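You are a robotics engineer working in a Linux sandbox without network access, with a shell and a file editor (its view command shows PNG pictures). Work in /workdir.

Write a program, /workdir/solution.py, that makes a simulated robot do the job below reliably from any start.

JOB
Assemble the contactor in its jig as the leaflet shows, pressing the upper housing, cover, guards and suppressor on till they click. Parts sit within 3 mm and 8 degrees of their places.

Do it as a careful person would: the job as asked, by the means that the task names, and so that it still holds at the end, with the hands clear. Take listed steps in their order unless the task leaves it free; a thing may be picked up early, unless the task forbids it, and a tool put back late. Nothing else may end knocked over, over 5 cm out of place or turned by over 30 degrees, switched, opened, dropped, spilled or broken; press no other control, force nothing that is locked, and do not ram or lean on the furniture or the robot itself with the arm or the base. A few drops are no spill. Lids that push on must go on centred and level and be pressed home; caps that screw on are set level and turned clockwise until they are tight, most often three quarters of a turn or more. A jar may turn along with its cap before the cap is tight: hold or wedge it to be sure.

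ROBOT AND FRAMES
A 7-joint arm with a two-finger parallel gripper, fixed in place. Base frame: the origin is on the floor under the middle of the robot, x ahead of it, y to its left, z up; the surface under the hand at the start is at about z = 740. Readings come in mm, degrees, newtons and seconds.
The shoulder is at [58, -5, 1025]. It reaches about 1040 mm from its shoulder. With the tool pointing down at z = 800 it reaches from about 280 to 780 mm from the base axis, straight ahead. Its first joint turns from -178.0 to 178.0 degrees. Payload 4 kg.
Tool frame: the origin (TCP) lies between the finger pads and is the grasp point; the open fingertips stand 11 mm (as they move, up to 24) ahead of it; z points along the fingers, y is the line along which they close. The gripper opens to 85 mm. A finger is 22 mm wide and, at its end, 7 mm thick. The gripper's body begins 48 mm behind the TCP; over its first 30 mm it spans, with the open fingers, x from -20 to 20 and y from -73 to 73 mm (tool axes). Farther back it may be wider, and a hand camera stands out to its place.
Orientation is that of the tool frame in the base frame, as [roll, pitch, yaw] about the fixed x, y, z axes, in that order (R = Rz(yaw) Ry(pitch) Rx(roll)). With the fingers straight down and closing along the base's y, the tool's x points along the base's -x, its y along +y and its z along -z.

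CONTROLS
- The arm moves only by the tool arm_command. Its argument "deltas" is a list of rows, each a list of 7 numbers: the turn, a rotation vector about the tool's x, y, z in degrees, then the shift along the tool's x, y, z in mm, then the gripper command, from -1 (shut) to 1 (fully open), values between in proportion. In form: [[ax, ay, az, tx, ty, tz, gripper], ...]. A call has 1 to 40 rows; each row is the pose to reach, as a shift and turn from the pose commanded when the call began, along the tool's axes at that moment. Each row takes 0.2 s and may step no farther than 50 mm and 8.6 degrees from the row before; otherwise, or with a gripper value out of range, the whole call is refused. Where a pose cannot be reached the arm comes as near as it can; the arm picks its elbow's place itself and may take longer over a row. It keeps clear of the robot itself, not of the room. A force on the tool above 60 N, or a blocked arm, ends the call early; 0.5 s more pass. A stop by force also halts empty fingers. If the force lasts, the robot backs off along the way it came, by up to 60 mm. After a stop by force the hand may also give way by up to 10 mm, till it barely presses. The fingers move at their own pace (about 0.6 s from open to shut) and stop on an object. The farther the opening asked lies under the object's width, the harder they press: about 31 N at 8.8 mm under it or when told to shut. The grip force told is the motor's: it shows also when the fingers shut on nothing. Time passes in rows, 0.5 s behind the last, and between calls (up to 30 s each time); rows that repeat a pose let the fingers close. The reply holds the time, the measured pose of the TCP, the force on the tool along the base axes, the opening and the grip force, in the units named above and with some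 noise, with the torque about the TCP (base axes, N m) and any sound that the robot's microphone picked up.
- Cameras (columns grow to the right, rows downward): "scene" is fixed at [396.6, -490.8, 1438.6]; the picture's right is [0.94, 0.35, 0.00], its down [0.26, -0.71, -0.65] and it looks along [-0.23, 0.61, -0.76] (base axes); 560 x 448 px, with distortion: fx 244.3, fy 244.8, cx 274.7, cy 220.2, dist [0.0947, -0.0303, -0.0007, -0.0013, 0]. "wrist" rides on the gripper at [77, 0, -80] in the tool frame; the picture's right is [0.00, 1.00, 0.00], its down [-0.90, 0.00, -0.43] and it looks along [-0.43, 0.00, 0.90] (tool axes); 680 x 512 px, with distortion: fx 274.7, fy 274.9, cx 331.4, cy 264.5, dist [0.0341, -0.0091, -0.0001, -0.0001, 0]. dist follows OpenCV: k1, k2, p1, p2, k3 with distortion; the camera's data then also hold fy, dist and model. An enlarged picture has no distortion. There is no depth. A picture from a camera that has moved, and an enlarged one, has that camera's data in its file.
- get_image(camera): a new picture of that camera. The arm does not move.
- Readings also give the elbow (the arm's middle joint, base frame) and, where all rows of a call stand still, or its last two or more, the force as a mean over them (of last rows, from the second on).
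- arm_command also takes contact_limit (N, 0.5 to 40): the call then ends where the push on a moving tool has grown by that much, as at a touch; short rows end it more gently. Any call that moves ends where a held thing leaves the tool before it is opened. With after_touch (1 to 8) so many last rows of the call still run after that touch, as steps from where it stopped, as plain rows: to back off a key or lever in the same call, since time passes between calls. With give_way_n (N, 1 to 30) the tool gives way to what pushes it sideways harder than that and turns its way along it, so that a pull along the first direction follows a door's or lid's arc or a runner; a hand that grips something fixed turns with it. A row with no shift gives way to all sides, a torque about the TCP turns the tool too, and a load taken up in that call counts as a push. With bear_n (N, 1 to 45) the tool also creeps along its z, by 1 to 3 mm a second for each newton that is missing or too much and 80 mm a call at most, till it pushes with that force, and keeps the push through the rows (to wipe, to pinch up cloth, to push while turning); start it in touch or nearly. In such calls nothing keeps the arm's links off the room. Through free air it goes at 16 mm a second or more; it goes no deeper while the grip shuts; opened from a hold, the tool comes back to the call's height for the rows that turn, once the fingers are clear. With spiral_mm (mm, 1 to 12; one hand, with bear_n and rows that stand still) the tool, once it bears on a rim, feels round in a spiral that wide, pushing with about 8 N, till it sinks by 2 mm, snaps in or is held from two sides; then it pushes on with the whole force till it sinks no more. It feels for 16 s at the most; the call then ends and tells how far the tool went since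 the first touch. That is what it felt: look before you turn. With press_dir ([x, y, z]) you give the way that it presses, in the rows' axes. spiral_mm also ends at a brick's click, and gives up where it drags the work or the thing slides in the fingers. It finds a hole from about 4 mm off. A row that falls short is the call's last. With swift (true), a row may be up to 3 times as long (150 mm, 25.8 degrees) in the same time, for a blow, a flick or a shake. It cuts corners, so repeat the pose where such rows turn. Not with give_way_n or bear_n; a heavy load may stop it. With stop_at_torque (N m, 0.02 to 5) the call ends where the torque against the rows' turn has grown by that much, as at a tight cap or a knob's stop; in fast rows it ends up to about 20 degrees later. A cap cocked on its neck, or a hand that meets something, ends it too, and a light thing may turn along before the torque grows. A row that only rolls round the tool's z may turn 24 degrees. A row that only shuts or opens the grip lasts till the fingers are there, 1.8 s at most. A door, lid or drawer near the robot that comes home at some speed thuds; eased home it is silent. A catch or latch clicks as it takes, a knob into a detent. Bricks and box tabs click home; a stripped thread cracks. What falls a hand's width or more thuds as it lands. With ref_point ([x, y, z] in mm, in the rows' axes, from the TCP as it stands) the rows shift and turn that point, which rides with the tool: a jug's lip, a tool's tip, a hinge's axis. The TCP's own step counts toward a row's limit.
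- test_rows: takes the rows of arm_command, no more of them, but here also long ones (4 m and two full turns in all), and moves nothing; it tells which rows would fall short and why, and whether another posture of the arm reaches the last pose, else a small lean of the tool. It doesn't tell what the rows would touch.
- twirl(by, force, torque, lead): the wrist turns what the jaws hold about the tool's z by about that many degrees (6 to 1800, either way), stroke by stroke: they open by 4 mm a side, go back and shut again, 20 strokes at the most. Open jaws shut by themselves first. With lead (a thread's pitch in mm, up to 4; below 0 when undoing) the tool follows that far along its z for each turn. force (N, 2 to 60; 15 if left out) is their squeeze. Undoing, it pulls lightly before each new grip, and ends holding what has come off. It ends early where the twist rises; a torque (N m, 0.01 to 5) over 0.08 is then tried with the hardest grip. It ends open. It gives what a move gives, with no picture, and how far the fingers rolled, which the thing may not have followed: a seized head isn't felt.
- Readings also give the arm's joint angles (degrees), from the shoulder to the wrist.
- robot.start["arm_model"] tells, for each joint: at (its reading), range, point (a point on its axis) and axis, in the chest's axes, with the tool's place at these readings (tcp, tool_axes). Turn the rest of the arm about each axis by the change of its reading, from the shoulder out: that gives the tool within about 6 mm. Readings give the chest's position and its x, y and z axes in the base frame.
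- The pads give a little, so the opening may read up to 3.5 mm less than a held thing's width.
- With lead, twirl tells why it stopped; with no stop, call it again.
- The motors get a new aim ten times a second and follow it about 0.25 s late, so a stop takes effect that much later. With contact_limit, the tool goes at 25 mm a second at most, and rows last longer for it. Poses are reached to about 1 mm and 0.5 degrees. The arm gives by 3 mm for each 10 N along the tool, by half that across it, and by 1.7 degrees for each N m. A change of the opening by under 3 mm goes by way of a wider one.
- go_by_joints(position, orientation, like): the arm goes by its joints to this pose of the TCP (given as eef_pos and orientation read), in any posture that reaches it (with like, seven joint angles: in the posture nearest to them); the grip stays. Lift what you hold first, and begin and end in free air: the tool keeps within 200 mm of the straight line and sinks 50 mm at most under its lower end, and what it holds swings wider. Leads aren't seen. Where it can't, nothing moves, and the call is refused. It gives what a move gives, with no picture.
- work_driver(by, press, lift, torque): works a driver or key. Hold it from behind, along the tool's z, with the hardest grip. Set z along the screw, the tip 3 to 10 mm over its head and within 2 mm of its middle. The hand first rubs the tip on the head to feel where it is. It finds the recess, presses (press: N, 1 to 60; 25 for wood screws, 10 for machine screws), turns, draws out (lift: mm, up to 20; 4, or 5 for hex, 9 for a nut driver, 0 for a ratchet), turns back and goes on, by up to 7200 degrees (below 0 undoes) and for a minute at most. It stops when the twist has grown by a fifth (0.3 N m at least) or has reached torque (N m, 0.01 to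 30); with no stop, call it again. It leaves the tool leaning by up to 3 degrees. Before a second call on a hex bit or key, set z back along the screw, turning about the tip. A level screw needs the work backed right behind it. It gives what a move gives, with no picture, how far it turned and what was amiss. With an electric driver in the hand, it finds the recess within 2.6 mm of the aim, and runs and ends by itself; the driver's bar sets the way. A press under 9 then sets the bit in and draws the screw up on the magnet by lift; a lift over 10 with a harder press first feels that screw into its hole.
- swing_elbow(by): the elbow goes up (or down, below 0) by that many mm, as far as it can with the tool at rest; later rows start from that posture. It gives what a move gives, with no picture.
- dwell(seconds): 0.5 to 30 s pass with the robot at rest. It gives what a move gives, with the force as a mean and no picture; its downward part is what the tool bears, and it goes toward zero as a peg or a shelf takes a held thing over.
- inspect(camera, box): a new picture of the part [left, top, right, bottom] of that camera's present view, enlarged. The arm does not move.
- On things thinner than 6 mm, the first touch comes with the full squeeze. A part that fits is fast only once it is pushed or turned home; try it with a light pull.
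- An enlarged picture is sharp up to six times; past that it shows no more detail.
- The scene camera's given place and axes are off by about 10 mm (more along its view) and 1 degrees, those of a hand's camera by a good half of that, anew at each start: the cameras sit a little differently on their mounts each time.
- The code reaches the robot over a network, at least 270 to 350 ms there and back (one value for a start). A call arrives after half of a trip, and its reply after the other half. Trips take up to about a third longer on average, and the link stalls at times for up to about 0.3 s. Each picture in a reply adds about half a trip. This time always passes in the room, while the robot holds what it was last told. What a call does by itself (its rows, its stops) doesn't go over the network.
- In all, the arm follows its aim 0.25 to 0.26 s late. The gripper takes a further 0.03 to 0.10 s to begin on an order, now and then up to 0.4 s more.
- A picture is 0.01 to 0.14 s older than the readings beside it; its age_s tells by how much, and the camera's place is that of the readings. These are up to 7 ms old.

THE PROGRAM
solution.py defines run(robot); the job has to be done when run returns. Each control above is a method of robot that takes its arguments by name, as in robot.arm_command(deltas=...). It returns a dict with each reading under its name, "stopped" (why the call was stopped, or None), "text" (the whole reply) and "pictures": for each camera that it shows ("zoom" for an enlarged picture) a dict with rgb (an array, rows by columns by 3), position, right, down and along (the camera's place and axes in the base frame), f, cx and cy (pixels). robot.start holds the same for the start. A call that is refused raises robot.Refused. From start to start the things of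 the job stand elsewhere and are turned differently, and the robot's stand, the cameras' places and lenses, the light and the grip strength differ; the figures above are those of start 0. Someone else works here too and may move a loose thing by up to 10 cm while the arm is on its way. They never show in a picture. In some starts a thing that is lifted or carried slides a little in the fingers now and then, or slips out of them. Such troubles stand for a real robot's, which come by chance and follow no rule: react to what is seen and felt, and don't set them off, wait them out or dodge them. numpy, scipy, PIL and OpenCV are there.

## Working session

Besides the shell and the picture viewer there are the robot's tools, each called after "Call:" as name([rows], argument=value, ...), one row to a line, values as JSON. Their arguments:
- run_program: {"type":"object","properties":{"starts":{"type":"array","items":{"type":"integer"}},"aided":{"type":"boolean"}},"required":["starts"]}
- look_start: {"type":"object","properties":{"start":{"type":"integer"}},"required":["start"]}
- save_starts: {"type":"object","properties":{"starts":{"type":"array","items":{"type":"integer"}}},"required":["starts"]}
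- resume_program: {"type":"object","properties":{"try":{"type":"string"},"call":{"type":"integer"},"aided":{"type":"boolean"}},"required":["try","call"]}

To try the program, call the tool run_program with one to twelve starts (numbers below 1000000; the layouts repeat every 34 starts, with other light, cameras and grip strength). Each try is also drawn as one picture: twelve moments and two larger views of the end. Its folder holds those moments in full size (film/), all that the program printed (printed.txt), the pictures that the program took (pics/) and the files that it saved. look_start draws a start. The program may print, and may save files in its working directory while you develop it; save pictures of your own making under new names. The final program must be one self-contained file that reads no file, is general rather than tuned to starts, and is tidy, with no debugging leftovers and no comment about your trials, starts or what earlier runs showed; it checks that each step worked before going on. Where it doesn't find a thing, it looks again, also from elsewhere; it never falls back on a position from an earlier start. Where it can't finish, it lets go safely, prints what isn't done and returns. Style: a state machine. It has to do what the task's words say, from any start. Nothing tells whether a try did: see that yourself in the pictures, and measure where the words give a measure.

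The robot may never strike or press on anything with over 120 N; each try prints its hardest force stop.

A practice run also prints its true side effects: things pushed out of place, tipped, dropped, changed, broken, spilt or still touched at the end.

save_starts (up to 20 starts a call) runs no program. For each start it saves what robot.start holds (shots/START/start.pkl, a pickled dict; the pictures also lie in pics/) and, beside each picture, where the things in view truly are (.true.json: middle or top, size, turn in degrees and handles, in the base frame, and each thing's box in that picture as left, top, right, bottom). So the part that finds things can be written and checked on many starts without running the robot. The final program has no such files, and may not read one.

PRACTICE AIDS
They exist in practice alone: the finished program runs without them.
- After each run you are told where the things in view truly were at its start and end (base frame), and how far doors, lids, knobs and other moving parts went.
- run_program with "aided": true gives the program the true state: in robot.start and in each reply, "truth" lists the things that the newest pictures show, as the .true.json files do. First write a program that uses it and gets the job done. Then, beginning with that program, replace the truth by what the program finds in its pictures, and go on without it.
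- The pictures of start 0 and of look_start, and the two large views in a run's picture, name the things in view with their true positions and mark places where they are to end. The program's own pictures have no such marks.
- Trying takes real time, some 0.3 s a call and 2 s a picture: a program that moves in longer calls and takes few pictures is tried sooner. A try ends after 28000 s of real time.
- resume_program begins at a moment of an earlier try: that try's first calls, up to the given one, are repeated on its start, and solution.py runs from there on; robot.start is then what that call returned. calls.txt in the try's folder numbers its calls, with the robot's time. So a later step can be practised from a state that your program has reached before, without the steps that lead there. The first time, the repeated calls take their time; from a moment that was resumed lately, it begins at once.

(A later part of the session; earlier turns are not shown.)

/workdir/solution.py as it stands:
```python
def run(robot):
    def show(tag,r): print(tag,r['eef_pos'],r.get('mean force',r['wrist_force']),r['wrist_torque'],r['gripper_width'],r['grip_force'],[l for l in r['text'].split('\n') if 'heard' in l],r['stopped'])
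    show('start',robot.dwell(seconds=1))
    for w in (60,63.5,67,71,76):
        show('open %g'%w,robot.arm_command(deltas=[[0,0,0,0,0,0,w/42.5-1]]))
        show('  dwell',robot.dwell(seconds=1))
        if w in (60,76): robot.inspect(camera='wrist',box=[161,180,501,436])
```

```bash
cd /workdir && cat src/6_arm.py src/7_job.py
```

```text
# ---------------------------------------------------------------- the arm and its camera

GIVE = np.array([0.15, 0.15, 0.3])      # mm for each newton, along the tool's axes


class Arm:
    """Moves the tool through poses in the base frame and keeps the last readings."""

    def __init__(self, robot):
        self.robot, self.opening, self.clicked = robot, robot.start['gripper_width'], False
        self._note(robot.start)

    def _note(self, reply):
        self.tool = pose(reply['eef_pos'], *reply['orientation'])
        self.width, self.joints = reply['gripper_width'], reply['joint angles']
        self.force = np.array(reply.get('mean force', reply['wrist_force']))
        self.stopped = reply.get('stopped')
        self.clicked = self.clicked or 'click' in reply.get('text', '')

    def rest(self, seconds=0.5):
        self._note(self.robot.dwell(seconds=seconds))

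    def go(self, poses, **options):
        """Pass through the poses; False if the arm was stopped on the way or fell short."""
        while poses:
            steps = [inv(self.tool) @ T for T in poses[:40]]
            rows = [[*turn_between(np.eye(4), T), *T[:3, 3], min(self.opening / 42.5 - 1, 1)] for T in steps]
            rows = list(itertools.takewhile(lambda row: norm(row[:3]) < 150, rows))
            self._note(self.robot.arm_command(deltas=np.round(rows, 3).tolist(), **options))
            last, poses = poses[len(rows) - 1], poses[len(rows):]
            if self.stopped or (not options and (norm(last[:3, 3] - self.tool[:3, 3]) > 9
                                                 or norm(turn_between(last, self.tool)) > 3)):
                return False
            if poses:
                poses = between(self.tool, poses[0], 48, 8.3) + poses[1:]
        return True

    def go_by_joints(self, T):
        """Go to a pose in the usual posture, with the elbow up."""
        like = [heading(wrist_of(T)), 25, 0, 90, 0, 65, twist_of(T)]
        angles = Rotation.from_matrix(T[:3, :3]).as_euler('xyz', degrees=True)
        self._note(self.robot.go_by_joints(position=T[:3, 3].tolist(), orientation=angles.tolist(), like=like))

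    def grip(self, opening):
        self.opening = opening
        self.go([self.tool])

    def glide(self, goal, limit=None):
        """Go straight and steadily to a pose; with a limit, False if a push of that much stopped the tool."""
        guard = {'contact_limit': limit} if limit else {}
        return self.go(between(self.tool, goal, 2 if limit else 12), give_way_n=30, **guard)

    def settle(self, goal, within=0.45):
        """Go to a pose nearby, and correct until the tool stands over it as closely as it can."""
        for attempt in range(8):
            off = (inv(goal) @ self.tool)[:3, 3]
            if norm(off[:2]) < within + 0.04 * attempt and abs(off[2]) < 1.5 and norm(turn_between(goal, self.tool)) < 0.7:
                break
            if not self.go(between(self.tool, goal, 12)):
                return False
        return True

    def bear(self, force, rows=5, **options):
        """Push straight down with a force."""
        self.go([self.tool] * rows, bear_n=force, press_dir=(-self.tool[2, :3]).tolist(), **options)

    def relax(self):
        """Give way until the tool no longer pushes on anything."""
        for _ in range(4):
            self.rest()
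            if norm(self.force) < 2.5:
                break
            self.glide(self.tool @ pose(GIVE * (self.force @ self.tool[:3, :3])))


class Eye:
    """The hand camera."""

    def __init__(self, robot, arm):
        self.robot, self.arm, self.lens = robot, arm, robot.start['pictures']['wrist']
        camera = np.eye(4)
        camera[:3] = np.transpose([self.lens[key] for key in ('right', 'down', 'along', 'position')])
        self.mount, self.cast = inv(arm.tool) @ camera, None

    def vantage(self, point, distance, yaw, pitch, aside):
        """The tool pose from which the camera sees a point so far off, and aside degrees above its middle."""
        T = tool_pose((0, 0, 0), yaw, pitch)
        return shifted(T, point - apply(T @ self.mount @ pose(rx=aside), (0, 0, distance)))

    def picture(self, box):
        """An enlarged picture of a part of the camera's view."""
        self.arm.rest()
        picture = self.robot.inspect(camera='wrist', box=[int(v) for v in box])['pictures']['zoom']
        if self.cast is None:
            table = np.percentile(picture['rgb'].reshape(-1, 3), 75, axis=0)
            self.cast = table / table[1]
        return View(picture, self.arm.tool @ self.mount, self.cast, fingers(self.arm.tool, self.arm.width))

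    def look(self, points):
        """An enlarged picture that just holds the points."""
        seen = apply(inv(self.arm.tool @ self.mount), points)
        uv = seen[:, :2] / np.maximum(seen[:, 2:], 20) * self.lens['f'] + (self.lens['cx'], self.lens['cy'])
        size = np.array(self.lens['rgb'].shape[1::-1])
        low, high = np.clip(uv.min(0), 0, size), np.clip(uv.max(0), 0, size)
        half = size / 2 * np.clip(((high - low) / size).max(), 1 / 6, 1)
        middle = np.clip((low + high) / 2, half, size - half)
        return self.picture([*middle - half, *middle + half])


def around(shape, T, margin=0.0):
    """The corners of a box that holds a body, with a level margin."""
    corners = apply(T, list(itertools.product(*shape.bounds.T)))
    return np.concatenate([corners + (x, y, 0) for x in (-margin, margin) for y in (-margin, margin)])


# ---------------------------------------------------------------- the state machine

State = enum.Enum('State', 'FIND_JIG CALIBRATE SURVEY CHOOSE MEASURE SEEK PICK PUT_DOWN AIM INSERT PRESS RELEASE '
                           'CHECK RECOVER FINISH GIVE_UP DONE')


class Stopped(Exception):
    """The arm did not get where it was sent, or the part left the hand on the way."""


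WIDE_BOX = (60, 60, 620, 380)
# Views of the jig for calibration: distance, yaw, pitch and the angle off the picture's middle.
CALIBRATION = ((230, 0, 0, 25), (230, -80, 0, 5), (230, -150, 0, 5), (330, -90, 20, 0), (230, 0, 25, 0),
               (230, 80, 0, 5), (230, 150, 0, 5))
IN_HAND = (3, 0.3, 3, 0.6, 10, 0.6)     # how far a held part may have slid, in the tool's axes
ATTEMPTS = 10


class Job:
    """Each state is a method that does its work and returns the state that follows."""

    def __init__(self, robot):
        self.arm = Arm(robot)
        self.eye = Eye(robot, self.arm)
        self.jig = self.bench = self.planner = self.thing = self.plan = None
        self.held = None        # the held part's pose in the tool's frame
        self.place = None       # where a lost part is to be looked for first
        self.attempts = self.surveys = self.stops = 0
        self.reason = ''

    def run(self):
        state = State.FIND_JIG
        while state is not State.DONE:
            state = self.advance(state)

    def advance(self, state):
        try:
            return getattr(self, state.name.lower())()
        except (Stopped, self.arm.robot.Refused):
            return State.DONE if state in (State.FINISH, State.GIVE_UP) else State.RECOVER

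    def fail(self, reason):
        self.reason = reason
        return State.GIVE_UP

    def travel(self, goal, opening=None):
        """Carry the hand, and what it holds, over everything to a pose."""
        arm = self.arm
        if self.held is None:
            arm.opening = arm.opening if opening is None else opening
            boxes = hand_boxes(min(arm.opening, arm.width), max(arm.opening, arm.width))
        else:
            corners = around(self.thing.kind.shape, self.held)
            corners[:, 1] = np.abs(corners[:, 1])
            boxes = np.r_[hand_boxes(arm.width, arm.width), [[corners.min(0) * (1, 0, 1), corners.max(0)]]]
        obstacles = Obstacles(self.bench.bodies(but=None if self.held is None else self.thing), self.bench.level)
        if not arm.go(route(arm.tool, goal, obstacles, boxes)) or (self.held is not None and not self.holds()):
            raise Stopped

    def vantage(self, place, distance, yaw, pitch, aside):
        """The free pose within reach that is nearest to the given one for looking at a place."""
        obstacles = Obstacles(self.bench.bodies(), self.bench.level)
        azimuth = heading(place - SHOULDER)
        changes = itertools.product((1, 1.25, 1.6), (0, 0.5, 1), range(-40, 61, 5))
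        for farther, turn, slant in sorted(changes, key=lambda c: 80 * c[0] + 20 * c[1] + abs(c[2])):
            T = self.eye.vantage(place, farther * distance, yaw + turn * wrap(azimuth - yaw), pitch + slant, aside)
            if reachable(T, 15) and obstacles.clearance(T, hand_boxes(0, WIDEST), 15) >= 15:
                return T
        raise Stopped

    def overlook(self, place, distance):
        """A picture of the table round a place, from as nearly above it as the arm reaches."""
        self.travel(self.vantage(place, distance, heading(self.bench.jig[:, 1]), 9.5, 16), WIDEST)
        return self.eye.picture((161, 57, 501, 313))

    def find_jig(self):
        for yaw in (0, 25, -25, 50, -50):
            T = pose(rz=yaw) @ tool_pose((560, 0, 1080), 0, 20)
            self.arm.go_by_joints(T)
            self.arm.grip(WIDEST)
            self.jig = find_jig(self.eye.picture(WIDE_BOX))
            if self.jig is not None:
                self.bench = Bench(self.jig)
                return State.CALIBRATE
        return self.fail('the jig was not found')

    def calibrate(self):
        arm, eye, shots = self.arm, self.eye, []
        azimuth, jig = heading(self.jig[:3, 3] - SHOULDER), self.jig
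        for distance, yaw, pitch, aside in CALIBRATION:
            self.travel(eye.vantage(jig[:3, 3] + 10 * UP, distance, azimuth + yaw, pitch, aside))
            view = eye.look(around(JIG, jig, 12))
            shots.append((arm.tool, view))
        found = calibrate(shots, eye.mount, jig)
        found = found and calibrate(shots, *found[:2])
        if not found or found[2] > 0.8:
            self.attempts += 1
            return State.FIND_JIG if self.attempts < 3 else self.fail('the camera could not be calibrated on the jig')
        eye.mount, self.bench, self.attempts = found[0], Bench(found[1]), 0
        self.travel(tool_pose(np.r_[apply(found[1], (0, -70, 0))[:2], 1080], azimuth, 20))
        self.bench.find_leaflet(eye.picture(WIDE_BOX))
        return State.SURVEY

    def survey(self):
        """Look over the whole work area; each time from other places."""
        bench, shift = self.bench, (self.surveys % 2) * np.array([-60, -50, 0])
        self.surveys += 1
        if self.surveys > 8:
            return self.fail(f'the {bench.step.kind.name} was not found')
        places = [apply(bench.jig, shift + (x * way, y, 0)) for y, way in ((135, 1), (-50, -1), (-235, 1))
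                  for x in (-250, 0, 250)]
        bench.sighted = []
        bench.read([self.overlook(place, 330) for place in places])
        return State.CHOOSE

    def choose(self):
        bench = self.bench
        if len(bench.seated) == len(STEPS):
            return State.FINISH
        self.attempts += 1
        if self.attempts > ATTEMPTS:
            return self.fail(f'the {bench.step.kind.name} could not be put in')
        things = bench.loose(bench.step.kind)
        if not things:
            return State.SURVEY
        self.planner = Planner(bench)
        plans = [(self.planner.plan(thing, only_direct=True), thing) for thing in things if sure(thing)]
        self.plan, self.thing = min((pair for pair in plans if pair[0]), key=lambda pair: pair[0].cost,
                                    default=(None, things[0]))
        return State.MEASURE

    def hover(self):
        """Where the hand waits before it comes straight at the part."""
        tool = self.thing.pose @ self.plan.grasp.tool
        tip = apply(tool, (0, 0, fingertip(self.plan.opening)))[2]
        top = around(*self.thing.body)[:, 2].max()
        return backed(tool, min(max(self.bench.level + SAFE_HEIGHT + 2 - tip, top + 22 - tip) / -tool[2, 2], 70))

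    def measure(self):
        """Look closely at the part until there is a plan and the hand stands ready for it."""
        bench, thing, views = self.bench, self.thing, []
        for turn in (0, 70, -70, 0):
            if self.plan:
                self.travel(self.hover(), self.plan.opening)
            else:
                self.travel(self.vantage(thing.middle, 185, heading(thing.middle - SHOULDER) + turn, 0, 0), WIDEST)
            views.append(self.eye.look(around(*thing.body, 10)))
            found = relocate(views[-2:], thing, bench.level, bench.bodies(but=thing))
            bench.forget(thing)
            if not sure(found):
                self.place = thing.middle
                return State.SEEK
            self.thing = thing = found
            bench.add([thing])
            self.plan = self.planner.plan(thing, like=self.plan)
            if (self.plan and norm(self.hover()[:3, 3] - self.arm.tool[:3, 3]) < 20
                    and norm(turn_between(self.hover(), self.arm.tool)) < 20):
                return State.PICK
        return State.PICK if self.plan else State.CHOOSE

    def seek(self):
        """Look round the place where a part was last known to be."""
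        bench = self.bench
        view = self.overlook(np.r_[self.place[:2], bench.level], 380)
        bench.doubt(view)
        bench.read([view])
        return State.SURVEY if len(bench.loose(bench.step.kind)) < bench.needed(bench.step.kind) else State.CHOOSE

    def pick(self):
        arm, thing, grasp = self.arm, self.thing, self.plan.grasp
        tool, hover = thing.pose @ grasp.tool, self.hover()
        above = min(around(thing.kind.shape, inv(grasp.tool))[:, 2].min() - fingertip(self.plan.opening) - 3, -5)
        self.travel(hover, self.plan.opening)
        if arm.glide(backed(tool, -above), 4) and arm.settle(backed(tool, -above), 0.7) and arm.glide(tool, 4):
            before = arm.tool
            arm.grip(0)
            if -4 < arm.width - grasp.width < 1.5:
                self.held = gripped(inv(before) @ thing.pose, inv(grasp.tool))
                self.bench.forget(thing)
                if not arm.glide(shifted(arm.tool, 25 * UP)):
                    raise Stopped
                return State.AIM if self.plan.final else State.PUT_DOWN
            arm.grip(self.plan.opening)
        arm.glide(hover)
        self.place = thing.middle
        return State.SEEK

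    def holds(self):
        return abs(self.arm.width - self.plan.grasp.width) < 5

    def see_held(self, view):
        """Measure how the part lies in the hand; False if it is not to be seen there."""
        shape, tool = self.thing.kind.shape, self.arm.tool
        T = fit([view], shape, tool @ self.held, IN_HAND, tool[:3, :3])
        self.held = inv(tool) @ T
        return True

    def put_down(self):
        arm, goal, shape = self.arm, self.plan.goal, self.thing.kind.shape
        self.travel(shifted(goal @ inv(self.held), 20 * UP))
        self.see_held(self.eye.look(around(shape, arm.tool @ self.held, 6)))
        arm.settle(shifted(goal @ inv(self.held), 8 * UP), 2)
        arm.glide(shifted(arm.tool, -12 * UP), 2)
        arm.relax()
        self.thing.pose, self.held = arm.tool @ self.held, None
        arm.grip(min(self.plan.grasp.width + 20, WIDEST))
        arm.glide(backed(arm.tool, 35))
        self.bench.add([self.thing])
        self.plan = self.planner.plan(self.thing)
        return State.MEASURE

    def over_seat(self, height):
        """The tool's pose with the held part so high above its seat."""
        goal = self.bench.seat() @ inv(self.planner.seats[0]) @ self.plan.goal
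        return shifted(goal @ inv(self.held), height * UP)

    def height(self):
        """How far the held part is above its seat."""
        return (self.arm.tool @ self.held)[2, 3] - self.bench.seat()[2, 3]

    def aim(self):
        """Hold the part over the assembly and measure both in one picture."""
        arm, bench, shape = self.arm, self.bench, self.thing.kind.shape
        self.travel(self.over_seat(bench.top() + 10 - bench.seat()[2, 3]))
        view = self.eye.look(np.r_[around(shape, arm.tool @ self.held, 4), around(shape, bench.seat(), 6)])
        self.see_held(view)
        bench.measure_host(view, [(shape, arm.tool @ self.held)])
        return State.INSERT

    def insert(self):
        arm, step, gap = self.arm, self.bench.step, self.plan.gap
        arm.clicked = False
        arm.settle(self.over_seat(self.height()), 0.8)
        if arm.glide(self.over_seat(step.entry + 2.5), 4):
            arm.settle(self.over_seat(step.entry + 2.5))
            arm.glide(shifted(arm.tool, ((gap or -1.5) - self.height()) * UP), 5)
        if self.height() > gap + (3 if step.click else 1.2):
            arm.bear(8, 2, spiral_mm=2.5)
        return State.PRESS if step.click else State.RELEASE

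    def press(self):
        for force in (15, 28, 42):
            if not self.arm.clicked:
                self.arm.bear(force)
        return State.RELEASE

    def release(self):
        arm = self.arm
        arm.relax()
        self.thing.pose, self.held = arm.tool @ self.held, None
        arm.grip(self.plan.grasp.width + RELEASE)
        tip = apply(arm.tool, (0, 0, fingertip(arm.opening)))[2]
        arm.glide(shifted(arm.tool, (max(self.bench.top(), around(*self.thing.body)[:, 2].max()) + 12 - tip) * UP))
        return State.CHECK

    def check(self):
        """See that the part sits in its seat."""
        arm, bench, kind = self.arm, self.bench, self.thing.kind
        seat = bench.seat() @ inv(self.planner.seats[0]) @ self.plan.goal
        arm.opening = WIDEST
        arm.go(between(arm.tool, shifted(arm.tool, 25 * UP)))
        view = self.eye.look(around(kind.shape, seat, 6))
        T = fit([view], kind.shape, seat, (1.5, 1.5, 0.3, 0.5, 0.5, 3), blockers=bench.fixed())
        bench.seated.append(Thing(kind, T, grade([view], kind.shape, T, bench.fixed())))
        self.attempts = 0
        return State.CHOOSE

    def recover(self):
        """After a stop on the way: see whether the part is still held, get clear and start afresh."""
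        arm = self.arm
        self.stops += 1
        if self.stops > 25:
            return self.fail('the arm was stopped too often')
        arm.rest(1)
        if self.held is not None and not self.holds():
            self.place, self.held = apply(arm.tool, (0, 0, 20)), None
            return State.SEEK
        high = shifted(arm.tool, max(0, TABLE + 240 - arm.tool[2, 3]) * UP)
        arm.go(list(itertools.takewhile(reachable, between(arm.tool, high, 20))))
        arm.go_by_joints(pose(rz=heading(arm.tool[:, 3])) @ tool_pose((520, 0, TABLE + 290), 0))
        if self.held is not None:
            return State.AIM if self.plan.final else State.PUT_DOWN
        return State.CHOOSE if self.surveys else State.FIND_JIG

    def finish(self):
        self.travel(tool_pose(np.r_[apply(self.bench.jig, (0, -120, 0))[:2], 1020], 0))
        print('The contactor is assembled.')
        return State.DONE

    def give_up(self):
        print(f'Not done: {self.reason}.')
        return State.DONE


def run(robot):
    Job(robot).run()
```

```bash
cd /workdir && cat dev/build.py dev/wrap.py dev/show.sh dev/ed.py dev/lib.py; ls dev runs; nproc; free -g
```

```text
import glob,sys,argparse,pickle,base64
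ap=argparse.ArgumentParser(); ap.add_argument('--final',action='store_true'); ap.add_argument('--stop',type=int,default=99); ap.add_argument('--resume'); ap.add_argument('--step',type=int); ap.add_argument('--extra'); ap.add_argument('--limit',type=int,default=2400); ap.add_argument('--tries',type=int,default=2)
a=ap.parse_args()
src=''.join(open(f).read() for f in sorted(glob.glob('/workdir/src/[1-9]_*.py')))
if not a.final:
    res=None; call=0
    if a.resume:
        ck=pickle.load(open(f'/workdir/runs/{a.resume}/ck.pkl','rb')); call=min(n for n,c in ck.items() if c['step']==a.step)
        res=base64.b64encode(pickle.dumps(ck[call])).decode(); print('resume at call',call)
    src+=f'\nLIMIT={a.limit}\nTRIES={a.tries}\nSTOP={a.stop}\nRESUME={res!r}\nCALL0={call}\n'+open('/workdir/dev/wrap.py').read()
    if a.extra: src+=open(a.extra).read()
open('/workdir/solution.py','w').write(src); compile(src,'s','exec'); print(len(src.split('\n')),'lines')


# ================= development wrapper =================
import pickle as _pk, time as _time, base64 as _b64, traceback as _tb
np.set_printoptions(precision=2, suppress=True, linewidth=200)
_LOG = open('log.txt', 'w'); _T0 = _time.time(); _J = None
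def log(*a):
    print(*a, file=_LOG, flush=True)
def pstr(T):
    return '%s r%s' % (T[:3, 3], Rotation.from_matrix(T[:3, :3]).as_euler('xyz', degrees=True).round(1))
def jstr(T):
    return pstr(inv(_J.bench.jig) @ T) if _J and _J.bench else pstr(T)
class _Rob:
    def __init__(s, r): s.r = r; s.start = r.start; s.Refused = r.Refused; s.n = CALL0; s.truth = None; s.pic = 0
    def __getattr__(s, name):
        def f(**kw):
            s.n += 1
            rep = getattr(s.r, name)(**kw)
            if name == 'inspect':
                s.truth = rep.get('truth'); s.pic = s.n; log('   %d inspect' % s.n, kw['box'])
            elif name != 'dwell' or 'sound' in rep['text']:
                T = pose(rep['eef_pos'], *rep['orientation'])
                extra = [l for l in rep['text'].split('\n') if l.split(':')[0] not in ('clock','eef_pos','orientation','wrist_force','wrist_torque','gripper_width','grip_force','joint angles','elbow','chest position','chest axes','mean force',"joints allow a turn about the tool's z of") and not l.startswith('truth')]
                h = ''
                if _J and _J.held is not None and _J.plan.final:
                    d = inv(_J.bench.seat()) @ T @ _J.held; h = 'part ' + pstr(d)
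                log('   %d t%.0f %s%d' % (s.n, rep['clock'], name[:3], len(kw.get('deltas', []))), {k: v for k, v in kw.items() if k in ('contact_limit', 'bear_n', 'spiral_mm')} or '',
                    h or jstr(T), 'F', rep['wrist_force'], 'w', rep['gripper_width'], ' | '.join(extra)[:150])
            return rep
        return f
def _draw(view, items, tag):
    im = np.ascontiguousarray((255 * (view.rgb[..., ::-1] / 255.) ** 0.7).astype(np.uint8))
    for sh, T, bl, col in items:
        p, a, c, w = visible_edges(view, sh, T, bl)
        for (u, v), ww in zip(view.project(p), w):
            cv2.circle(im, (int(round(u * 16)), int(round(v * 16))), 16, col if ww > .31 else (255, 120, 0), -1, cv2.LINE_AA, 4)
    cv2.imwrite('o%04d_%s.jpg' % (getattr(view, 'n', 0), tag), im)
def _truth(kind, T):
    tr = _R.truth
    if not tr: return ''
    tr = tr['things'] if isinstance(tr, dict) else tr
    m = apply(T, kind.shape.middle)
    c = [(norm(np.array(q['centre']) - m), q) for q in tr if kind.name.split()[0] in q['name'] and 'centre' in q]
    if not c: return 'truth none'
    d, q = min(c, key=lambda x: x[0])
    return 'truth-est %s yaw %.1f tilt %s' % (np.array(q['centre']) - m, wrap(2 * (q['yaw'] - heading(T[:, 0]))) / 2, q['tilt'])
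def _hook(owner, name):
    def deco(f):
        orig = getattr(owner, name) if owner else globals()[name]
        g = lambda *a, **k: f(orig, *a, **k)
        setattr(owner, name, g) if owner else globals().__setitem__(name, g)
    return deco
_VIEWS = {}
@_hook(Eye, 'picture')
def _(orig, s, box):
    v = orig(s, box); v.n = _R.pic
    _VIEWS[v.n] = dict(f=v.f, cx=v.centre[0], cy=v.centre[1], camera=v.camera, tool=s.arm.tool, width=s.arm.width, cast=s.cast, truth=_R.truth, state=_J.state.name, held=_J.held,
                       seated=[(t.kind.name, t.pose) for t in _J.bench.seated] if _J.bench else None, jig=_J.bench and _J.bench.jig, thing=_J.thing and (_J.thing.kind.name, _J.thing.pose))
    _pk.dump(_VIEWS, open('views.pkl', 'wb'))
    return v
@_hook(None, 'calibrate')
def _(orig, shots, mount, jig):
    r = orig(shots, mount, jig); log('calibrated', r and (pstr(r[0]), pstr(r[1]), '%.2f' % r[2]), 'from', pstr(jig)); return r
@_hook(Bench, 'read')
def _(orig, s, views):
    t = _time.time(); orig(s, views)
    log('read %.0fs' % (_time.time() - t), 'leaflet', jstr(s.fixtures[-1][1]))
    for k in KINDS.values():
        if s.needed(k): log('  ', k.name, s.needed(k), ' '.join('%.2f[%d,%d r%d]' % (t.score, *t.middle[:2], k.rest_of(t.pose)[0]) for t in s.sighted if t.kind is k))
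    for v in views: _draw(v, [(*t.body, (), (0, 0, 255) if sure(t) else (0, 255, 255)) for t in s.loose()] + [(*b, (), (0, 255, 0)) for b in s.fixtures], 'survey')
@_hook(None, 'relocate')
def _(orig, views, thing, level, blockers):
    r = orig(views, thing, level, blockers)
    log('relocated', r.kind.name, '%.2f' % r.score, pstr(r.pose), 'moved', r.middle - thing.middle, _truth(r.kind, r.pose))
    _draw(views[-1], [(*r.body, blockers, (0, 0, 255))], 'measure'); return r
@_hook(Job, 'see_held')
def _(orig, s, view):
    h0 = s.held; r = orig(s, view); sh = s.thing.kind.shape; T = s.arm.tool @ s.held
    log('held', r, 'slid', apply(s.held, sh.middle) - apply(h0, sh.middle), turn_between(h0, s.held), 'grade %.2f (was %.2f)' % (grade([view], sh, T), grade([view], sh, s.arm.tool @ h0)), _truth(s.thing.kind, T))
    view.items = [(sh, T, (), (0, 0, 255))]; _draw(view, view.items, 'held'); return r
@_hook(Bench, 'measure_host')
def _(orig, s, view, blockers):
    a = s.seat(); orig(s, view, blockers); log('host moved', pstr(inv(a) @ s.seat()), 'seat', jstr(s.seat()))
    _draw(view, view.items + [(*s.host(), blockers + [b for b in s.fixed() if b[1] is not s.host()[1]], (0, 255, 0))], 'held')
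def _desc(p):
    T = p.grasp.tool
    return 'close %s w%.0f ahead %s cam %s tip %s open %.0f final %s gap %.1f cost %.1f' % ('xyz'[np.abs(T[:3, 1]).argmax()], p.grasp.width, T[:3, 2], T[:3, 0].round(), apply(T, (0, 0, fingertip(p.grasp.width))), p.opening, p.final, p.gap, p.cost)
def _things(ts): return [(t.kind.name, t.pose, t.score) for t in ts]
@_hook(Job, 'run')
def _(orig, s):
    s.state = State.FIND_JIG
    if RESUME:
        c = _pk.loads(_b64.b64decode(RESUME)); s.bench = Bench(c['jig']); s.bench.fixtures[-1] = (LEAFLET, c['leaflet'])
        s.bench.seated, s.bench.sighted = ([Thing(KINDS[n], T, sc) for n, T, sc in c[k]] for k in ('seated', 'sighted'))
        s.eye.mount, s.eye.cast, s.surveys, s.state = c['mount'], c['cast'], 1, State.CHOOSE
    ck = {}
    while s.state is not State.DONE:
        if s.state is State.CHOOSE:
            b = s.bench
            ck[_R.n] = dict(jig=b.jig, leaflet=b.fixtures[-1][1], seated=_things(b.seated), sighted=_things(b.sighted), mount=s.eye.mount, cast=s.eye.cast, lens={k: (v if k != 'rgb' else v.shape) for k, v in s.eye.lens.items()}, step=len(b.seated))
            _pk.dump(ck, open('ck.pkl', 'wb'))
            if len(b.seated) >= STOP: break
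        log('== %s step %s %s (%.0fs)' % (s.state.name, s.bench and len(s.bench.seated), s.bench.step.kind.name if s.bench and len(s.bench.seated) < len(STEPS) else '', _time.time() - _T0))
        if s.state is State.PICK: log('plan', _desc(s.plan))
        n = s.bench and len(s.bench.seated); was = s.state
        seat = s.bench.seat() if was is State.CHECK else None
        s.state = s.advance(s.state)
        if _time.time() - _T0 > LIMIT or s.attempts > TRIES or s.stops > TRIES: log('dev stop'); break
        if was is State.CHECK and len(s.bench.seated) > n:
            t = s.bench.seated[-1]; log('seated', t.kind.name, '%.2f' % t.score, 'off', pstr(inv(seat) @ t.pose), 'in jig', jstr(t.pose), _truth(t.kind, t.pose))
def run(robot):
    global _J, _R
    _R = _Rob(robot)
    if RESUME:
        c = _pk.loads(_b64.b64decode(RESUME)); lens = dict(c['lens']); lens['rgb'] = np.zeros(lens['rgb'], np.uint8)
        _R.start = dict(robot.start, pictures={'wrist': lens})
        if 'eef_pos' not in _R.start: _R.start = dict(_R.dwell(seconds=0.5), pictures={'wrist': lens})
    _J = Job(_R)
    try: _J.run()
    except Exception: log(_tb.format_exc()); print(_tb.format_exc()[-600:])
    print('dev: %d seated, %d calls, %.0fs' % (len(_J.bench.seated) if _J.bench else -1, _R.n, _time.time() - _T0))
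#!/bin/bash
# show.sh run from to  : compact log between patterns
sed -n "/$2/,/$3/p" /workdir/runs/$1/log.txt | grep -v inspect | sed "s/  */ /g; s/\[ /[/g; s/{'contact_limit': \([0-9.]*\)}/c\1/; s/{'bear_n': \([0-9.]*\)}/b\1/; s/-0\. /0 /g; s/\. / /g; s/\.\]/]/g; s/ *\]/]/g; s/stopped in row \([0-9]*\): the force on the tool changed.*/TOUCH/" | cut -c1-${4:-190}
def sub(p,*pairs):
    p='/workdir/'+p; s=open(p).read()
    for a,b in zip(pairs[::2],pairs[1::2]):
        assert a in s,(p,a)
        s=s.replace(a,b)
    open(p,'w').write(s)
def cut(p,start,end,new):
    p='/workdir/'+p; s=open(p).read(); a=s.index(start); b=s.index(end,a+1) if end else len(s)
    open(p,'w').write(s[:a]+new+s[b:])
import sys,glob,pickle,os,time
sys.path.insert(0,'/workdir/dev')
_src=''.join(open(f).read() for f in sorted(glob.glob('/workdir/src/[1-9]_*.py')))
open('/workdir/dev/sol.py','w').write(_src)
from sol import *
from mont import mont
np.set_printoptions(precision=2,suppress=True,linewidth=200)
MOUNT0=pose([77,0,-80.2],-25.48,0,90)
def toolT(v): return pose(v['eef_pos'],*v['orientation'])
def cast_of(rgb):
    c=np.percentile(rgb.reshape(-1,3),75,axis=0); return c/c[1]
def draw(view,items,blockers=(),im=None,gamma=0.7,crop=None,up=1):
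    if im is None: im=np.ascontiguousarray((255*(view.rgb[...,::-1]/255.)**gamma).astype(np.uint8))
    if up!=1: im=cv2.resize(im,None,fx=up,fy=up,interpolation=cv2.INTER_CUBIC)
    for it in items:
        sh,T=it[:2]; col=it[2] if len(it)>2 else (0,0,255)
        p,a,c,w=visible_edges(view,sh,T,blockers)
        for (u,v),ww in zip((view.project(p)+.5)*up-.5,w):
            cv2.circle(im,(int(round(u*16)),int(round(v*16))),14,col if ww>.31 else (255,120,0),-1,cv2.LINE_AA,4)
    if crop is not None:
        sh,T=items[0][:2]; c=apply(T,sh.middle); u,v=view.project(c)*up; h=(sh.radius*1.05+crop)*view.scale(c)*up
        im=cv2.getRectSubPix(im,(int(2*h),int(2*h)),(float(u),float(v)))
    return im
def runviews(run):
    V=pickle.load(open(f'/workdir/runs/{run}/views.pkl','rb')); out={}
    F=sorted(glob.glob(f'/workdir/runs/{run}/pics/*_zoom.png'),key=lambda x:int(os.path.basename(x).split('_')[0]))
    if len(F)>len(V): F=F[-len(V):]
    for (n,v),f in zip(V.items(),F):
        f=[f]
        w=View(dict(rgb=np.ascontiguousarray(cv2.imread(f[0])[...,::-1]),f=v['f'],cx=v['cx'],cy=v['cy']),v['camera'],v['cast'],fingers(v['tool'],v['width'])); w.info=v; w.n=n; out[n]=w
    return out
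dev:
base.py
build.py
cal.pkl
cal0.pkl
ed.py
lib.py
mont.py
rect.py
show.sh
sol.py
t1.py
t10.py
t11.py
t12.py
t13.py
t14.py
t15.py
t2.py
t3.py
t4.py
t5.py
t6.py
t7.py
t8.py
t9.py
tune.py
wrap.py

runs:
002_start1
003_start0
004_start0
005_start0
007_start0
008_start0
009_start0
010_start0
011_start0
011_start1
011_start10
011_start5
011_start6
011_start9
012_start0
013_start0
014_start0
015_start0
016_start0
017_start0
2
               total        used        free      shared  buff/cache   available
Mem:               3           0           3           0           0           3
Swap:              0           0           0
```

```bash
cd /workdir && ls runs/016_start0 | head -50; cat runs/016_start0/log.txt | cut -c1-260 | tail -150
```

```text
calls.txt
ck.pkl
film
film.png
log.txt
o0032_survey.jpg
o0035_survey.jpg
o0038_survey.jpg
o0041_survey.jpg
o0044_survey.jpg
o0047_survey.jpg
o0050_survey.jpg
o0053_survey.jpg
o0056_survey.jpg
o0059_measure.jpg
o0067_held.jpg
o0081_measure.jpg
o0089_held.jpg
o0110_measure.jpg
o0118_held.jpg
o0131_measure.jpg
o0134_measure.jpg
o0138_measure.jpg
o0141_measure.jpg
o0149_held.jpg
o0171_measure.jpg
o0179_held.jpg
o0204_measure.jpg
o0212_held.jpg
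pics
printed.txt
solution.py
views.pkl
   107 inspect [256, 209, 400, 317]
seated core 0.69 off [ 0.12 -0.67  0.06] r[-0.1  0.   0.2] in jig [-0.24  0.81 12.95] r[  -0.1   -0.2 -179.5] truth-est [-0.74  0.57  0.77] yaw 0.4 tilt 0
== CHOOSE step 2 coil (302s)
== MEASURE step 2 coil (304s)
   108 t232 arm14  [   5.34 -135.37   79.72] r[-179.8   -0.3   85.3] F [1.0, -0.4, 0.1] w 52.3 
   110 inspect [256, 224, 393, 327]
relocated coil 0.71 [458.38 168.69 740.09] r[ 0.  -0.  -4.5] moved [-0.21  0.2  -0.16] truth-est [ 0.62  0.31 -0.49] yaw -0.5 tilt 0
== PICK step 2 coil (310s)
plan close y w38 ahead [ 0.  0. -1.] cam [ 1. -0. -0.] tip [0.   0.   7.12] open 52 final True gap 0.0 cost 2.5
   111 t236 arm1  [   4.74 -137.17   81.12] r[180.    0.2  85.5] F [-0.8, -0.3, 0.6] w 52.3 
   112 t240 arm18 {'contact_limit': 4} [   4.34 -136.57   45.52] r[180.    0.2  85.5] F [0.6, -0.1, 0.5] w 52.3 
   113 t243 arm8 {'contact_limit': 4} [   4.54 -136.67   29.62] r[-179.9   -0.2   85. ] F [-0.3, 0.3, 0.1] w 52.3 
   114 t245 arm1  [   3.74 -136.97   29.82] r[179.7  -0.4  85.1] F [0.2, -0.3, 0.0] w 38.0 
   115 t246 arm3  part [ -2.56 137.42   2.31] r[ -0.4  -0.1 -95.4] F [-0.3, -0.9, -0.7] w 38.0 
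== AIM step 2 coil (321s)
   116 t251 arm17  part [ 0.18 -0.33 41.96] r[-0.1  0.  -0.1] F [-0.7, -0.2, -0.3] w 38.0 
   118 inspect [226, 234, 428, 387]
held True slid [0.23 0.07 0.21] [ 0.23  0.1  -0.24] grade 0.74 (was 0.67) truth-est [-0.27  0.51  0.31] yaw 0.4 tilt 0
host moved [-0.13  0.13  0.  ] r[-0. -0.  0.] seat [-0.07  0.66 22.95] r[  -0.1   -0.2 -179.5]
== INSERT step 2 coil (332s)
   119 t256 arm10 {'contact_limit': 4} part [ 0.14 -0.25 21.65] r[ 0.1 -0.2 -0. ] F [0.6, -0.1, -1.5] w 38.0 
   120 t259 arm12 {'contact_limit': 5} part [0.3  0.13 0.65] r[ 0.  -0.1 -0. ] F [-0.7, 0.3, 2.1] w 38.0 
== RELEASE step 2 coil (342s)
   122 t262 arm1  part [0.35 0.03 0.65] r[ 0.  -0.2 -0. ] F [0.3, 0.4, 2.2] w 38.0 
   124 t264 arm1  [-0.05  0.24 52.42] r[-179.8   -0.3 -179.7] F [-1.0, 0.3, -0.1] w 44.6 
   125 t266 arm4  [-0.35  0.24 91.12] r[-179.9   -0.3 -179.7] F [0.5, 0.6, 0.1] w 44.6 
== CHECK step 2 coil (351s)
   126 t268 arm1  [ -0.05  -1.16 115.82] r[ 179.8   -0.4 -179.6] F [-0.9, 0.3, -0.2] w 85.3 
   128 inspect [273, 222, 387, 308]
seated coil 0.82 off [0.29 0.21 0.11] r[ 0.1 -0.   0.1] in jig [-0.36  0.44 23.07] r[  -0.    -0.3 -179.4] truth-est [-0.39  0.44  0.25] yaw 0.2 tilt 0
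== CHOOSE step 3 spring (356s)
== MEASURE step 3 spring (369s)
   129 t284 arm14  [  70.1  -153.02   81.82] r[-179.9    0.4   87.2] F [-0.3, 0.3, 0.1] w 45.5 
   131 inspect [266, 225, 382, 312]
relocated spring 0.94 [443.28 103.25 740.18] r[-0.   0.  91.7] moved [ 2.31 -0.97 -0.11] truth-est [-1.28 -0.25 -0.18] yaw -61.7 tilt 0
   132 t290 arm14  [  68.51 -150.71   81.52] r[ 179.8    0.1 -178.3] F [0.1, 0.6, -0.5] w 45.5 
   134 inspect [267, 225, 383, 312]
relocated spring 0.75 [443.07 107.34 740.17] r[ -0.1  -0.  -87.3] moved [-0.2   4.09 -0.01] truth-est [-1.08 -4.34 -0.17] yaw -62.7 tilt 0
   135 t297 arm21  [  67.1  -152.71   82.32] r[179.8   0.   37. ] F [0.1, -0.5, 0.0] w 45.5 
   136 t299 arm5  [  65.41 -151.61   80.92] r[180.   -0.1   2.7] F [-0.2, -0.2, 0.5] w 45.5 
   138 inspect [270, 224, 387, 312]
relocated spring 0.87 [443.61 102.98 740.15] r[  -0.1   -0.  -114.8] moved [ 0.55 -4.36 -0.02] truth-est [-1.63  0.02 -0.15] yaw -35.2 tilt 0
   139 t303 arm4  [  68.91 -151.11   81.92] r[-179.9    0.   -25.2] F [-0.2, 0.2, 0.2] w 45.5 
   141 inspect [262, 217, 391, 313]
relocated spring 0.89 [441.99 104.75 740.15] r[-0.1 -0.   9.9] moved [-1.64  1.78  0.  ] truth-est [ 0.01 -1.76 -0.15] yaw 20.1 tilt 0
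== PICK step 3 spring (399s)
plan close y w31 ahead [ 0.  0. -1.] cam [ 1. -0. -0.] tip [0.   0.   5.09] open 45 final True gap 0.0 cost 3.4
   142 t310 arm18  [  68.7  -153.81   82.42] r[179.8   0.1  99.6] F [0.0, 0.2, -0.2] w 45.5 
   143 t315 arm22 {'contact_limit': 4} [  68.   -153.21   38.42] r[179.8   0.2  99.6] F [-0.4, -1.4, -0.8] w 45.5 
   144 t317 arm6 {'contact_limit': 4} [  68.   -153.51   27.72] r[-179.8   -0.2  100. ] F [0.8, 0.3, 0.4] w 45.5 
   145 t319 arm1  [  67.9  -153.41   27.92] r[-179.8   -0.3  100. ] F [-0.8, 0.7, -0.5] w 30.9 
   146 t320 arm3  part [-66.12 153.99 -16.38] r[ -0.   -0.  -80.6] F [0.7, 0.1, -0.2] w 30.9 
== AIM step 3 spring (414s)
   147 t324 arm15  part [-1.22  0.44 21.31] r[-0.1 -0.1 -0.2] F [0.9, 0.2, 0.5] w 30.9 
   149 inspect [246, 249, 408, 371]
held True slid [ 0.01  0.06 -0.23] [-0.03 -1.1  -0.01] grade 1.00 (was 1.00) truth-est [ 0.21 -0.28 -0.39] yaw 18.4 tilt 0
host moved [-0.13  0.04  0.02] r[ 0.   0.  -0.1] seat [-0.14  0.39 42.09] r[  -0.    -0.2 -179.4]
== INSERT step 3 spring (423s)
   150 t327 arm1  part [ 0.82 -0.49 23.63] r[ 0.3  0.1 -0.1] F [-0.5, -0.3, 0.0] w 30.9 
   151 t328 arm1  part [-0.68 -0.05 21.84] r[-0.3 -0.1  0.4] F [0.2, 0.9, -0.4] w 30.9 
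   152 t331 arm8 {'contact_limit': 4} part [ 0.35 -0.37  5.83] r[ 0.3  0.1 -0.2] F [0.2, -0.7, -0.3] w 30.9 
   153 t332 arm1  part [-0.1  -0.05  6.13] r[-0.3  0.  -0.1] F [1.4, -0.1, -0.5] w 30.9 
   154 t334 arm4 {'contact_limit': 5} part [0.39 0.09 1.23] r[-0.2  0.  -0.1] F [-0.2, -0.7, 0.6] w 30.9 stopped in row 4: the force on the tool changed by as much as was asked; the commanded pose now lies on the row's line, as far along as the tool got
   155 t352 arm2 {'bear_n': 8, 'spiral_mm': 2.5} part [-1.87 -0.09  0.84] r[-0.6 -0.1 -1.1] F [1.7, 0.0, 7.4] w 30.9 the tool went since the first touch: [-0.1, -2.4, -0.3]
== RELEASE step 3 spring (482s)
   157 t354 arm1  part [-1.61  0.47  0.94] r[-0.5  0.  -0.1] F [0.4, -0.5, 4.6] w 30.9 
   159 t357 arm1  part [-1.45  1.32  0.84] r[-0.4 -0.1 -0.1] F [1.6, 0.0, 2.8] w 30.9 
   161 t359 arm1  part [-1.6   1.77  0.84] r[-0.3  0.  -0.1] F [1.7, 0.6, 1.7] w 30.9 
   163 t362 arm1  part [-1.89  2.27  0.94] r[-0.1  0.  -0.1] F [0.4, 0.6, 0.5] w 30.9 
   164 t363 arm1  [ 2.65 -1.96 70.52] r[ 179.9   -1.5 -179.5] F [0.0, -0.3, -0.3] w 36.7 
   165 t364 arm2  [ 2.65 -1.56 92.12] r[ 179.8   -1.5 -179.5] F [0.3, -0.1, 0.8] w 36.7 
== CHECK step 3 spring (502s)
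   166 t366 arm1  [  2.05  -1.06 116.82] r[ 179.9   -1.5 -179.4] F [-0.6, 0.4, 0.8] w 85.1 
   168 inspect [273, 230, 387, 315]
seated spring 0.87 off [-0.48  0.61  0.01] r[-0.  -0.  -0.1] in jig [ 0.35 -0.22 42.09] r[  -0.    -0.3 -179.6] truth-est [-1.74 -1.87  0.63] yaw 16.4 tilt 0
== CHOOSE step 4 carrier (506s)
== MEASURE step 4 carrier (507s)
   169 t370 arm5  [-150.49  -61.52   83.22] r[179.9  -0.1 166.7] F [0.1, -0.3, -0.5] w 34.4 
   171 inspect [241, 210, 412, 339]
relocated carrier 0.68 [534.38 324.15 740.34] r[  0.   -0.  167.1] moved [0.33 0.17 0.05] truth-est [-0.38 -0.15  0.16] yaw -0.1 tilt 0
== PICK step 4 carrier (512s)
plan close x w20 ahead [ 0.  0. -1.] cam [ 0. -1. -0.] tip [ 0.    0.   18.04] open 34 final True gap 0.0 cost 2.2
   172 t373 arm1  [-150.99  -60.71   83.22] r[179.9  -0.1 166.8] F [-0.2, -0.8, 0.1] w 34.4 
   173 t377 arm13 {'contact_limit': 4} [-150.59  -59.72   59.52] r[179.9  -0.1 167.3] F [-1.2, 0.2, -0.4] w 34.4 
   174 t380 arm9 {'contact_limit': 4} [-150.99  -60.31   41.62] r[-179.7    0.1  167.3] F [0.2, -1.0, -0.4] w 34.4 
   175 t381 arm1  [-150.99  -60.31   41.72] r[-179.7    0.1  167.3] F [-0.2, -0.5, -0.1] w 20.1 
   176 t382 arm3  part [151.31  59.55 -23.23] r[ 0.3 -0.3 77. ] F [0.2, 0.2, -0.7] w 20.1 
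== AIM step 4 carrier (521s)
   177 t386 arm15  part [-0.23  1.21 18.67] r[ 0.   0.2 -0.5] F [0.8, 0.2, -1.0] w 20.1 
   179 inspect [221, 231, 433, 390]
held True slid [-0.    0.09  0.04] [-0.15 -0.05  0.11] grade 0.78 (was 0.77) truth-est [ 0.08 -0.21 -0.  ] yaw 0.1 tilt 0
host moved [-0.33  0.11  0.01] r[-0.  -0.   0.2] seat [ 0.38  0.02 47.89] r[  -0.    -0.3 -179.6]
== INSERT step 4 carrier (530s)
   180 t390 arm1  part [ 0.2   0.1  19.53] r[-0.2 -0.3 -0.2] F [0.1, -0.5, -0.3] w 20.1 
   181 t392 arm5 {'contact_limit': 4} part [ 0.36 -0.38 11.03] r[0.1 0.1 0.2] F [0.4, 0.1, -1.5] w 20.1 
   182 t393 arm1  part [-0.23  0.82 10.23] r[0.1 0.1 0.2] F [0.0, -1.1, -0.5] w 20.1 
   183 t394 arm1  part [ 0.35 -1.18 10.22] r[ 0.1  0.1 -0.3] F [-0.4, -0.3, -1.2] w 20.1 
   184 t395 arm1  part [ 0.59  1.1  10.83] r[-0.2 -0.6 -0.3] F [0.1, -0.2, -0.5] w 20.1 
   185 t396 arm1  part [-0.54 -0.47  9.63] r[0.1 0.1 0.3] F [-0.1, -1.1, -2.2] w 20.1 
   186 t397 arm1  part [ 0.57  0.12 10.52] r[0.1 0.1 0.3] F [-0.1, -0.8, -1.0] w 20.1 
   187 t400 arm7 {'contact_limit': 5} part [ 0.42 -0.08  1.22] r[0.1 0.1 0.2] F [-1.0, -0.7, 3.2] w 20.1 
   188 t417 arm2 {'bear_n': 8, 'spiral_mm': 2.5} part [-0.77 -0.46  0.93] r[ 0.1 -0.2  0.8] F [-2.2, 2.1, 6.6] w 20.1 the tool went since the first touch: [0.3, -1.2, -0.1]
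== RELEASE step 4 carrier (566s)
   190 t419 arm1  part [-0.84 -0.53  1.03] r[-0.4 -0.1  0. ] F [1.1, 3.3, 3.1] w 20.1 
   192 t422 arm1  part [-0.94 -0.38  1.03] r[-0.2 -0.1  0. ] F [0.2, 3.0, 3.0] w 20.1 
   194 t424 arm1  part [-0.91 -0.46  1.03] r[-0.3  0.   0. ] F [-0.5, 3.0, 1.0] w 20.1 
   196 t427 arm1  part [-0.84 -0.36  1.13] r[-0.3 -0.1  0. ] F [1.4, 2.9, 0.2] w 20.1 
   197 t428 arm1  [ 2.85  0.14 90.52] r[-179.7    0.2   90.6] F [0.6, -0.3, -0.1] w 26.5 
   198 t430 arm3  [  2.85  -0.16 117.82] r[-179.7    0.2   90.6] F [0.2, 0.4, 0.0] w 26.5 
== CHECK step 4 carrier (587s)
   199 t431 arm1  [  1.95  -1.06 143.42] r[-179.6    0.1   90.6] F [0.5, 0.0, 0.1] w 84.7 
   201 inspect [257, 213, 394, 316]
seated carrier 0.75 off [-0.72  0.37  0.19] r[0.1 0.1 0.1] in jig [ 1.1  -0.35 48.08] r[   0.1   -0.2 -179.5] truth-est [ 0.37 -0.1   0.14] yaw 0.3 tilt 0
== CHOOSE step 5 upper housing (592s)
== MEASURE step 5 upper housing (592s)
   202 t437 arm13  [-113.88 -143.3    76.82] r[179.8   0.1 179.7] F [0.7, -0.6, 0.1] w 67.8 
   204 inspect [182, 170, 460, 379]
relocated upper housing 0.68 [446.8  288.05 740.04] r[ 0.   0.1 85.8] moved [-2.52  0.18 -0.22] truth-est [ 0.2  -0.08 -0.04] yaw 0.2 tilt 0
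== PICK step 5 upper housing (597s)
plan close y w54 ahead [ 0.  0. -1.] cam [ 1. -0. -0.] tip [ 0.   0.  18.2] open 68 final True gap 0.0 cost 2.5
   205 t441 arm1  [-115.79 -148.89   76.72] r[179.9   0.1 176. ] F [-1.1, -0.1, 1.0] w 67.8 
   206 t444 arm11 {'contact_limit': 4} [-115.38 -147.4    54.72] r[179.9   0.1 175.6] F [-0.2, 1.5, -0.4] w 67.8 
   207 t447 arm9 {'contact_limit': 4} [-115.19 -148.     38.12] r[180.    0.1 175.6] F [-0.3, 0.3, -0.2] w 67.8 
   208 t449 arm1  [-115.29 -147.7    39.02] r[-179.9    0.2  175.6] F [-0.5, -0.6, 2.3] w 54.1 
   209 t450 arm3  part [116.65 147.07 -19.16] r[-0.   0.3 -4.8] F [0.6, 0.1, -0.1] w 54.1 
== AIM step 5 upper housing (609s)
   210 t453 arm9  part [ 0.93 -1.65 48.16] r[ 0.  -0.1  0.3] F [-0.5, 0.2, -0.7] w 54.1 
   212 inspect [152, 179, 500, 441]
held True slid [-0.35  0.05  0.9 ] [-0.23  0.17 -0.06] grade 0.78 (was 0.69) truth-est [ 0.59  0.58 -0.64] yaw 0.1 tilt 1
host moved [ 0.42 -0.06 -0.01] r[-0.   0.  -0.1] seat [-0.06  0.08 43.89] r[  -0.    -0.3 -179.7]
== INSERT step 5 upper housing (619s)
   213 t456 arm1  part [ 0.35  0.87 46.37] r[ 0.2  0.4 -0.1] F [-0.3, 0.0, -0.6] w 54.1 
   214 t457 arm1 {'contact_limit': 4} part [-0.2   0.1  47.57] r[-0.2 -0.4 -0.2] F [0.3, -0.4, -0.7] w 54.1 
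   215 t459 arm1  part [ 0.45  0.2  47.27] r[0.1 0.1 0.2] F [-0.3, 0.1, -0.3] w 54.1 
   216 t465 arm25 {'contact_limit': 5} part [-0.51 -0.11  1.88] r[0.2 0.3 0.2] F [0.9, -1.0, -0.8] w 54.1 heard: snap | stopped in row 25: the force on the tool changed by as much as was asked; the commanded pose now lies on the row's line, as far along as
== PRESS step 5 upper housing (639s)
   217 t467 arm5 {'bear_n': 15} part [-0.31 -0.41  1.77] r[0.2 0.3 0.1] F [-4.5, -2.1, 15.4] w 54.1 
   218 t468 arm5 {'bear_n': 28} part [-0.21 -0.51  1.67] r[0.2 0.3 0. ] F [-8.8, -3.6, 28.3] w 54.1 
   219 t470 arm5 {'bear_n': 42} part [-0.01 -0.61  1.57] r[0.2 0.3 0. ] F [-13.0, -6.4, 42.0] w 54.1 
== RELEASE step 5 upper housing (652s)
   221 t473 arm2  part [ 0.06 -0.48  1.67] r[0.1 0.2 0. ] F [-4.1, -1.8, 21.0] w 54.1 
   223 t476 arm1  part [ 0.03 -0.42  1.77] r[-0.1  0.1  0. ] F [1.0, -0.4, 12.0] w 54.1 
   225 t478 arm1  part [-0.17 -0.22  1.87] r[-0.1  0.1  0.1] F [1.2, 1.1, 6.1] w 54.1 
   227 t481 arm1  part [-0.27  0.15  1.87] r[-0.   0.1  0.2] F [0.6, -0.3, 4.5] w 54.1 
   228 t483 arm1  [-0.15 -0.26 83.42] r[-179.7    0.1 -179.5] F [0.2, 1.0, -3.6] w 59.9 
   229 t484 arm3  [ -0.15   0.64 112.92] r[-179.7    0.  -179.5] F [-0.8, -0.7, -3.6] w 59.9 
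== CHECK step 5 upper housing (682s)
   230 t486 arm1  [ -0.35   1.64 139.22] r[-179.7    0.  -179.5] F [0.2, 0.2, -0.4] w 85.0 
   232 inspect [208, 176, 442, 352]
seated upper housing 0.17 off [ 1.76  0.36 -0.12] r[-0.   0.1  0.4] in jig [-1.82 -0.29 43.77] r[  -0.1   -0.2 -179.3] truth-est [-143.64  -19.01  -35.05] yaw 15.2 tilt 90
```

```bash
cd /workdir && cat solution.py | head -40; cat runs/017_start0/printed.txt | cut -c1-400 | head -60; tail -12 runs/017_start0/calls.txt | cut -c1-250
```

```text
def run(robot):
    def show(tag,r): print(tag,r['eef_pos'],r.get('mean force',r['wrist_force']),r['wrist_torque'],r['gripper_width'],r['grip_force'],[l for l in r['text'].split('\n') if 'heard' in l],r['stopped'])
    show('start',robot.dwell(seconds=1))
    for w in (60,63.5,67,71,76):
        show('open %g'%w,robot.arm_command(deltas=[[0,0,0,0,0,0,w/42.5-1]]))
        show('  dwell',robot.dwell(seconds=1))
        if w in (60,76): robot.inspect(camera='wrist',box=[161,180,501,436])
start [594.7, 177.0, 822.3] [0.09, 2.63, -4.68] [0.24, 0.0, -0.08] 53.9 30.0 [] None
open 60 [595.0, 177.0, 821.5] [0.19, 0.07, -0.83] [0.0, 0.01, 0.03] 60.2 0.1 [] None
  dwell [595.1, 176.7, 821.2] [0.22, 0.0, -0.13] [-0.01, 0.05, -0.02] 60.2 0.1 [] None
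open 63.5 [595.1, 176.8, 821.2] [0.0, -0.14, 0.01] [0.0, -0.02, 0.03] 64.1 0.2 [] None
  dwell [595.1, 176.8, 821.2] [0.09, 0.09, -0.19] [0.01, -0.01, 0.0] 64.1 0.0 [] None
open 67 [595.1, 176.8, 821.2] [0.1, -0.11, 0.09] [-0.03, 0.01, 0.03] 67.2 0.0 [] None
  dwell [595.1, 176.8, 821.2] [-0.07, -0.02, -0.06] [-0.01, 0.0, -0.01] 67.2 0.2 [] None
open 71 [595.1, 176.8, 821.2] [-0.23, 0.1, 0.15] [-0.01, 0.01, 0.0] 71.3 0.0 [] None
  dwell [595.1, 176.8, 821.2] [-0.12, 0.22, -0.09] [0.01, 0.04, 0.01] 71.3 0.1 [] None
open 76 [595.1, 176.8, 821.2] [-0.04, 0.02, -0.3] [-0.01, -0.02, -0.02] 76.2 0.0 [] None
  dwell [595.1, 176.8, 821.2] [-0.05, -0.07, -0.13] [-0.01, 0.02, 0.01] 76.2 0.1 [] None
229 472.9 s arm_command
230 474.8 s dwell
231 475.3 s inspect
232 477.1 s arm_command
233 479.0 s dwell
234 480.6 s arm_command
235 482.5 s dwell
236 483.6 s arm_command
237 485.5 s dwell
238 486.8 s arm_command
239 488.7 s dwell
240 489.1 s inspect
```

```bash
cd /workdir && ls start0 start0/pics; ls shots | head -50; sed -n 1,12p runs/016_start0/calls.txt | cut -c1-200; sed -n 222,236p runs/016_start0/calls.txt | cut -c1-300
```

```text
start0:
pics

start0/pics:
000_scene.json
000_scene.png
000_wrist.json
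000_wrist.png
0
1
10
11
12
13
14
15
16
17
18
19
2
3
34
35
36
37
4
5
6
7
8
9
1 8.2 s go_by_joints
2 9.4 s arm_command
3 10.8 s dwell
4 11.3 s inspect
5 17.2 s arm_command
6 18.6 s dwell
7 19.0 s inspect
8 22.6 s arm_command
9 24.1 s dwell
10 24.5 s inspect
11 28.2 s arm_command
12 29.6 s dwell
222 474.5 s dwell
223 475.6 s arm_command
224 477.0 s dwell
225 478.2 s arm_command
226 479.8 s dwell
227 480.9 s arm_command
228 482.6 s arm_command
229 484.1 s arm_command
230 485.8 s arm_command
231 487.1 s dwell
232 487.5 s inspect
```

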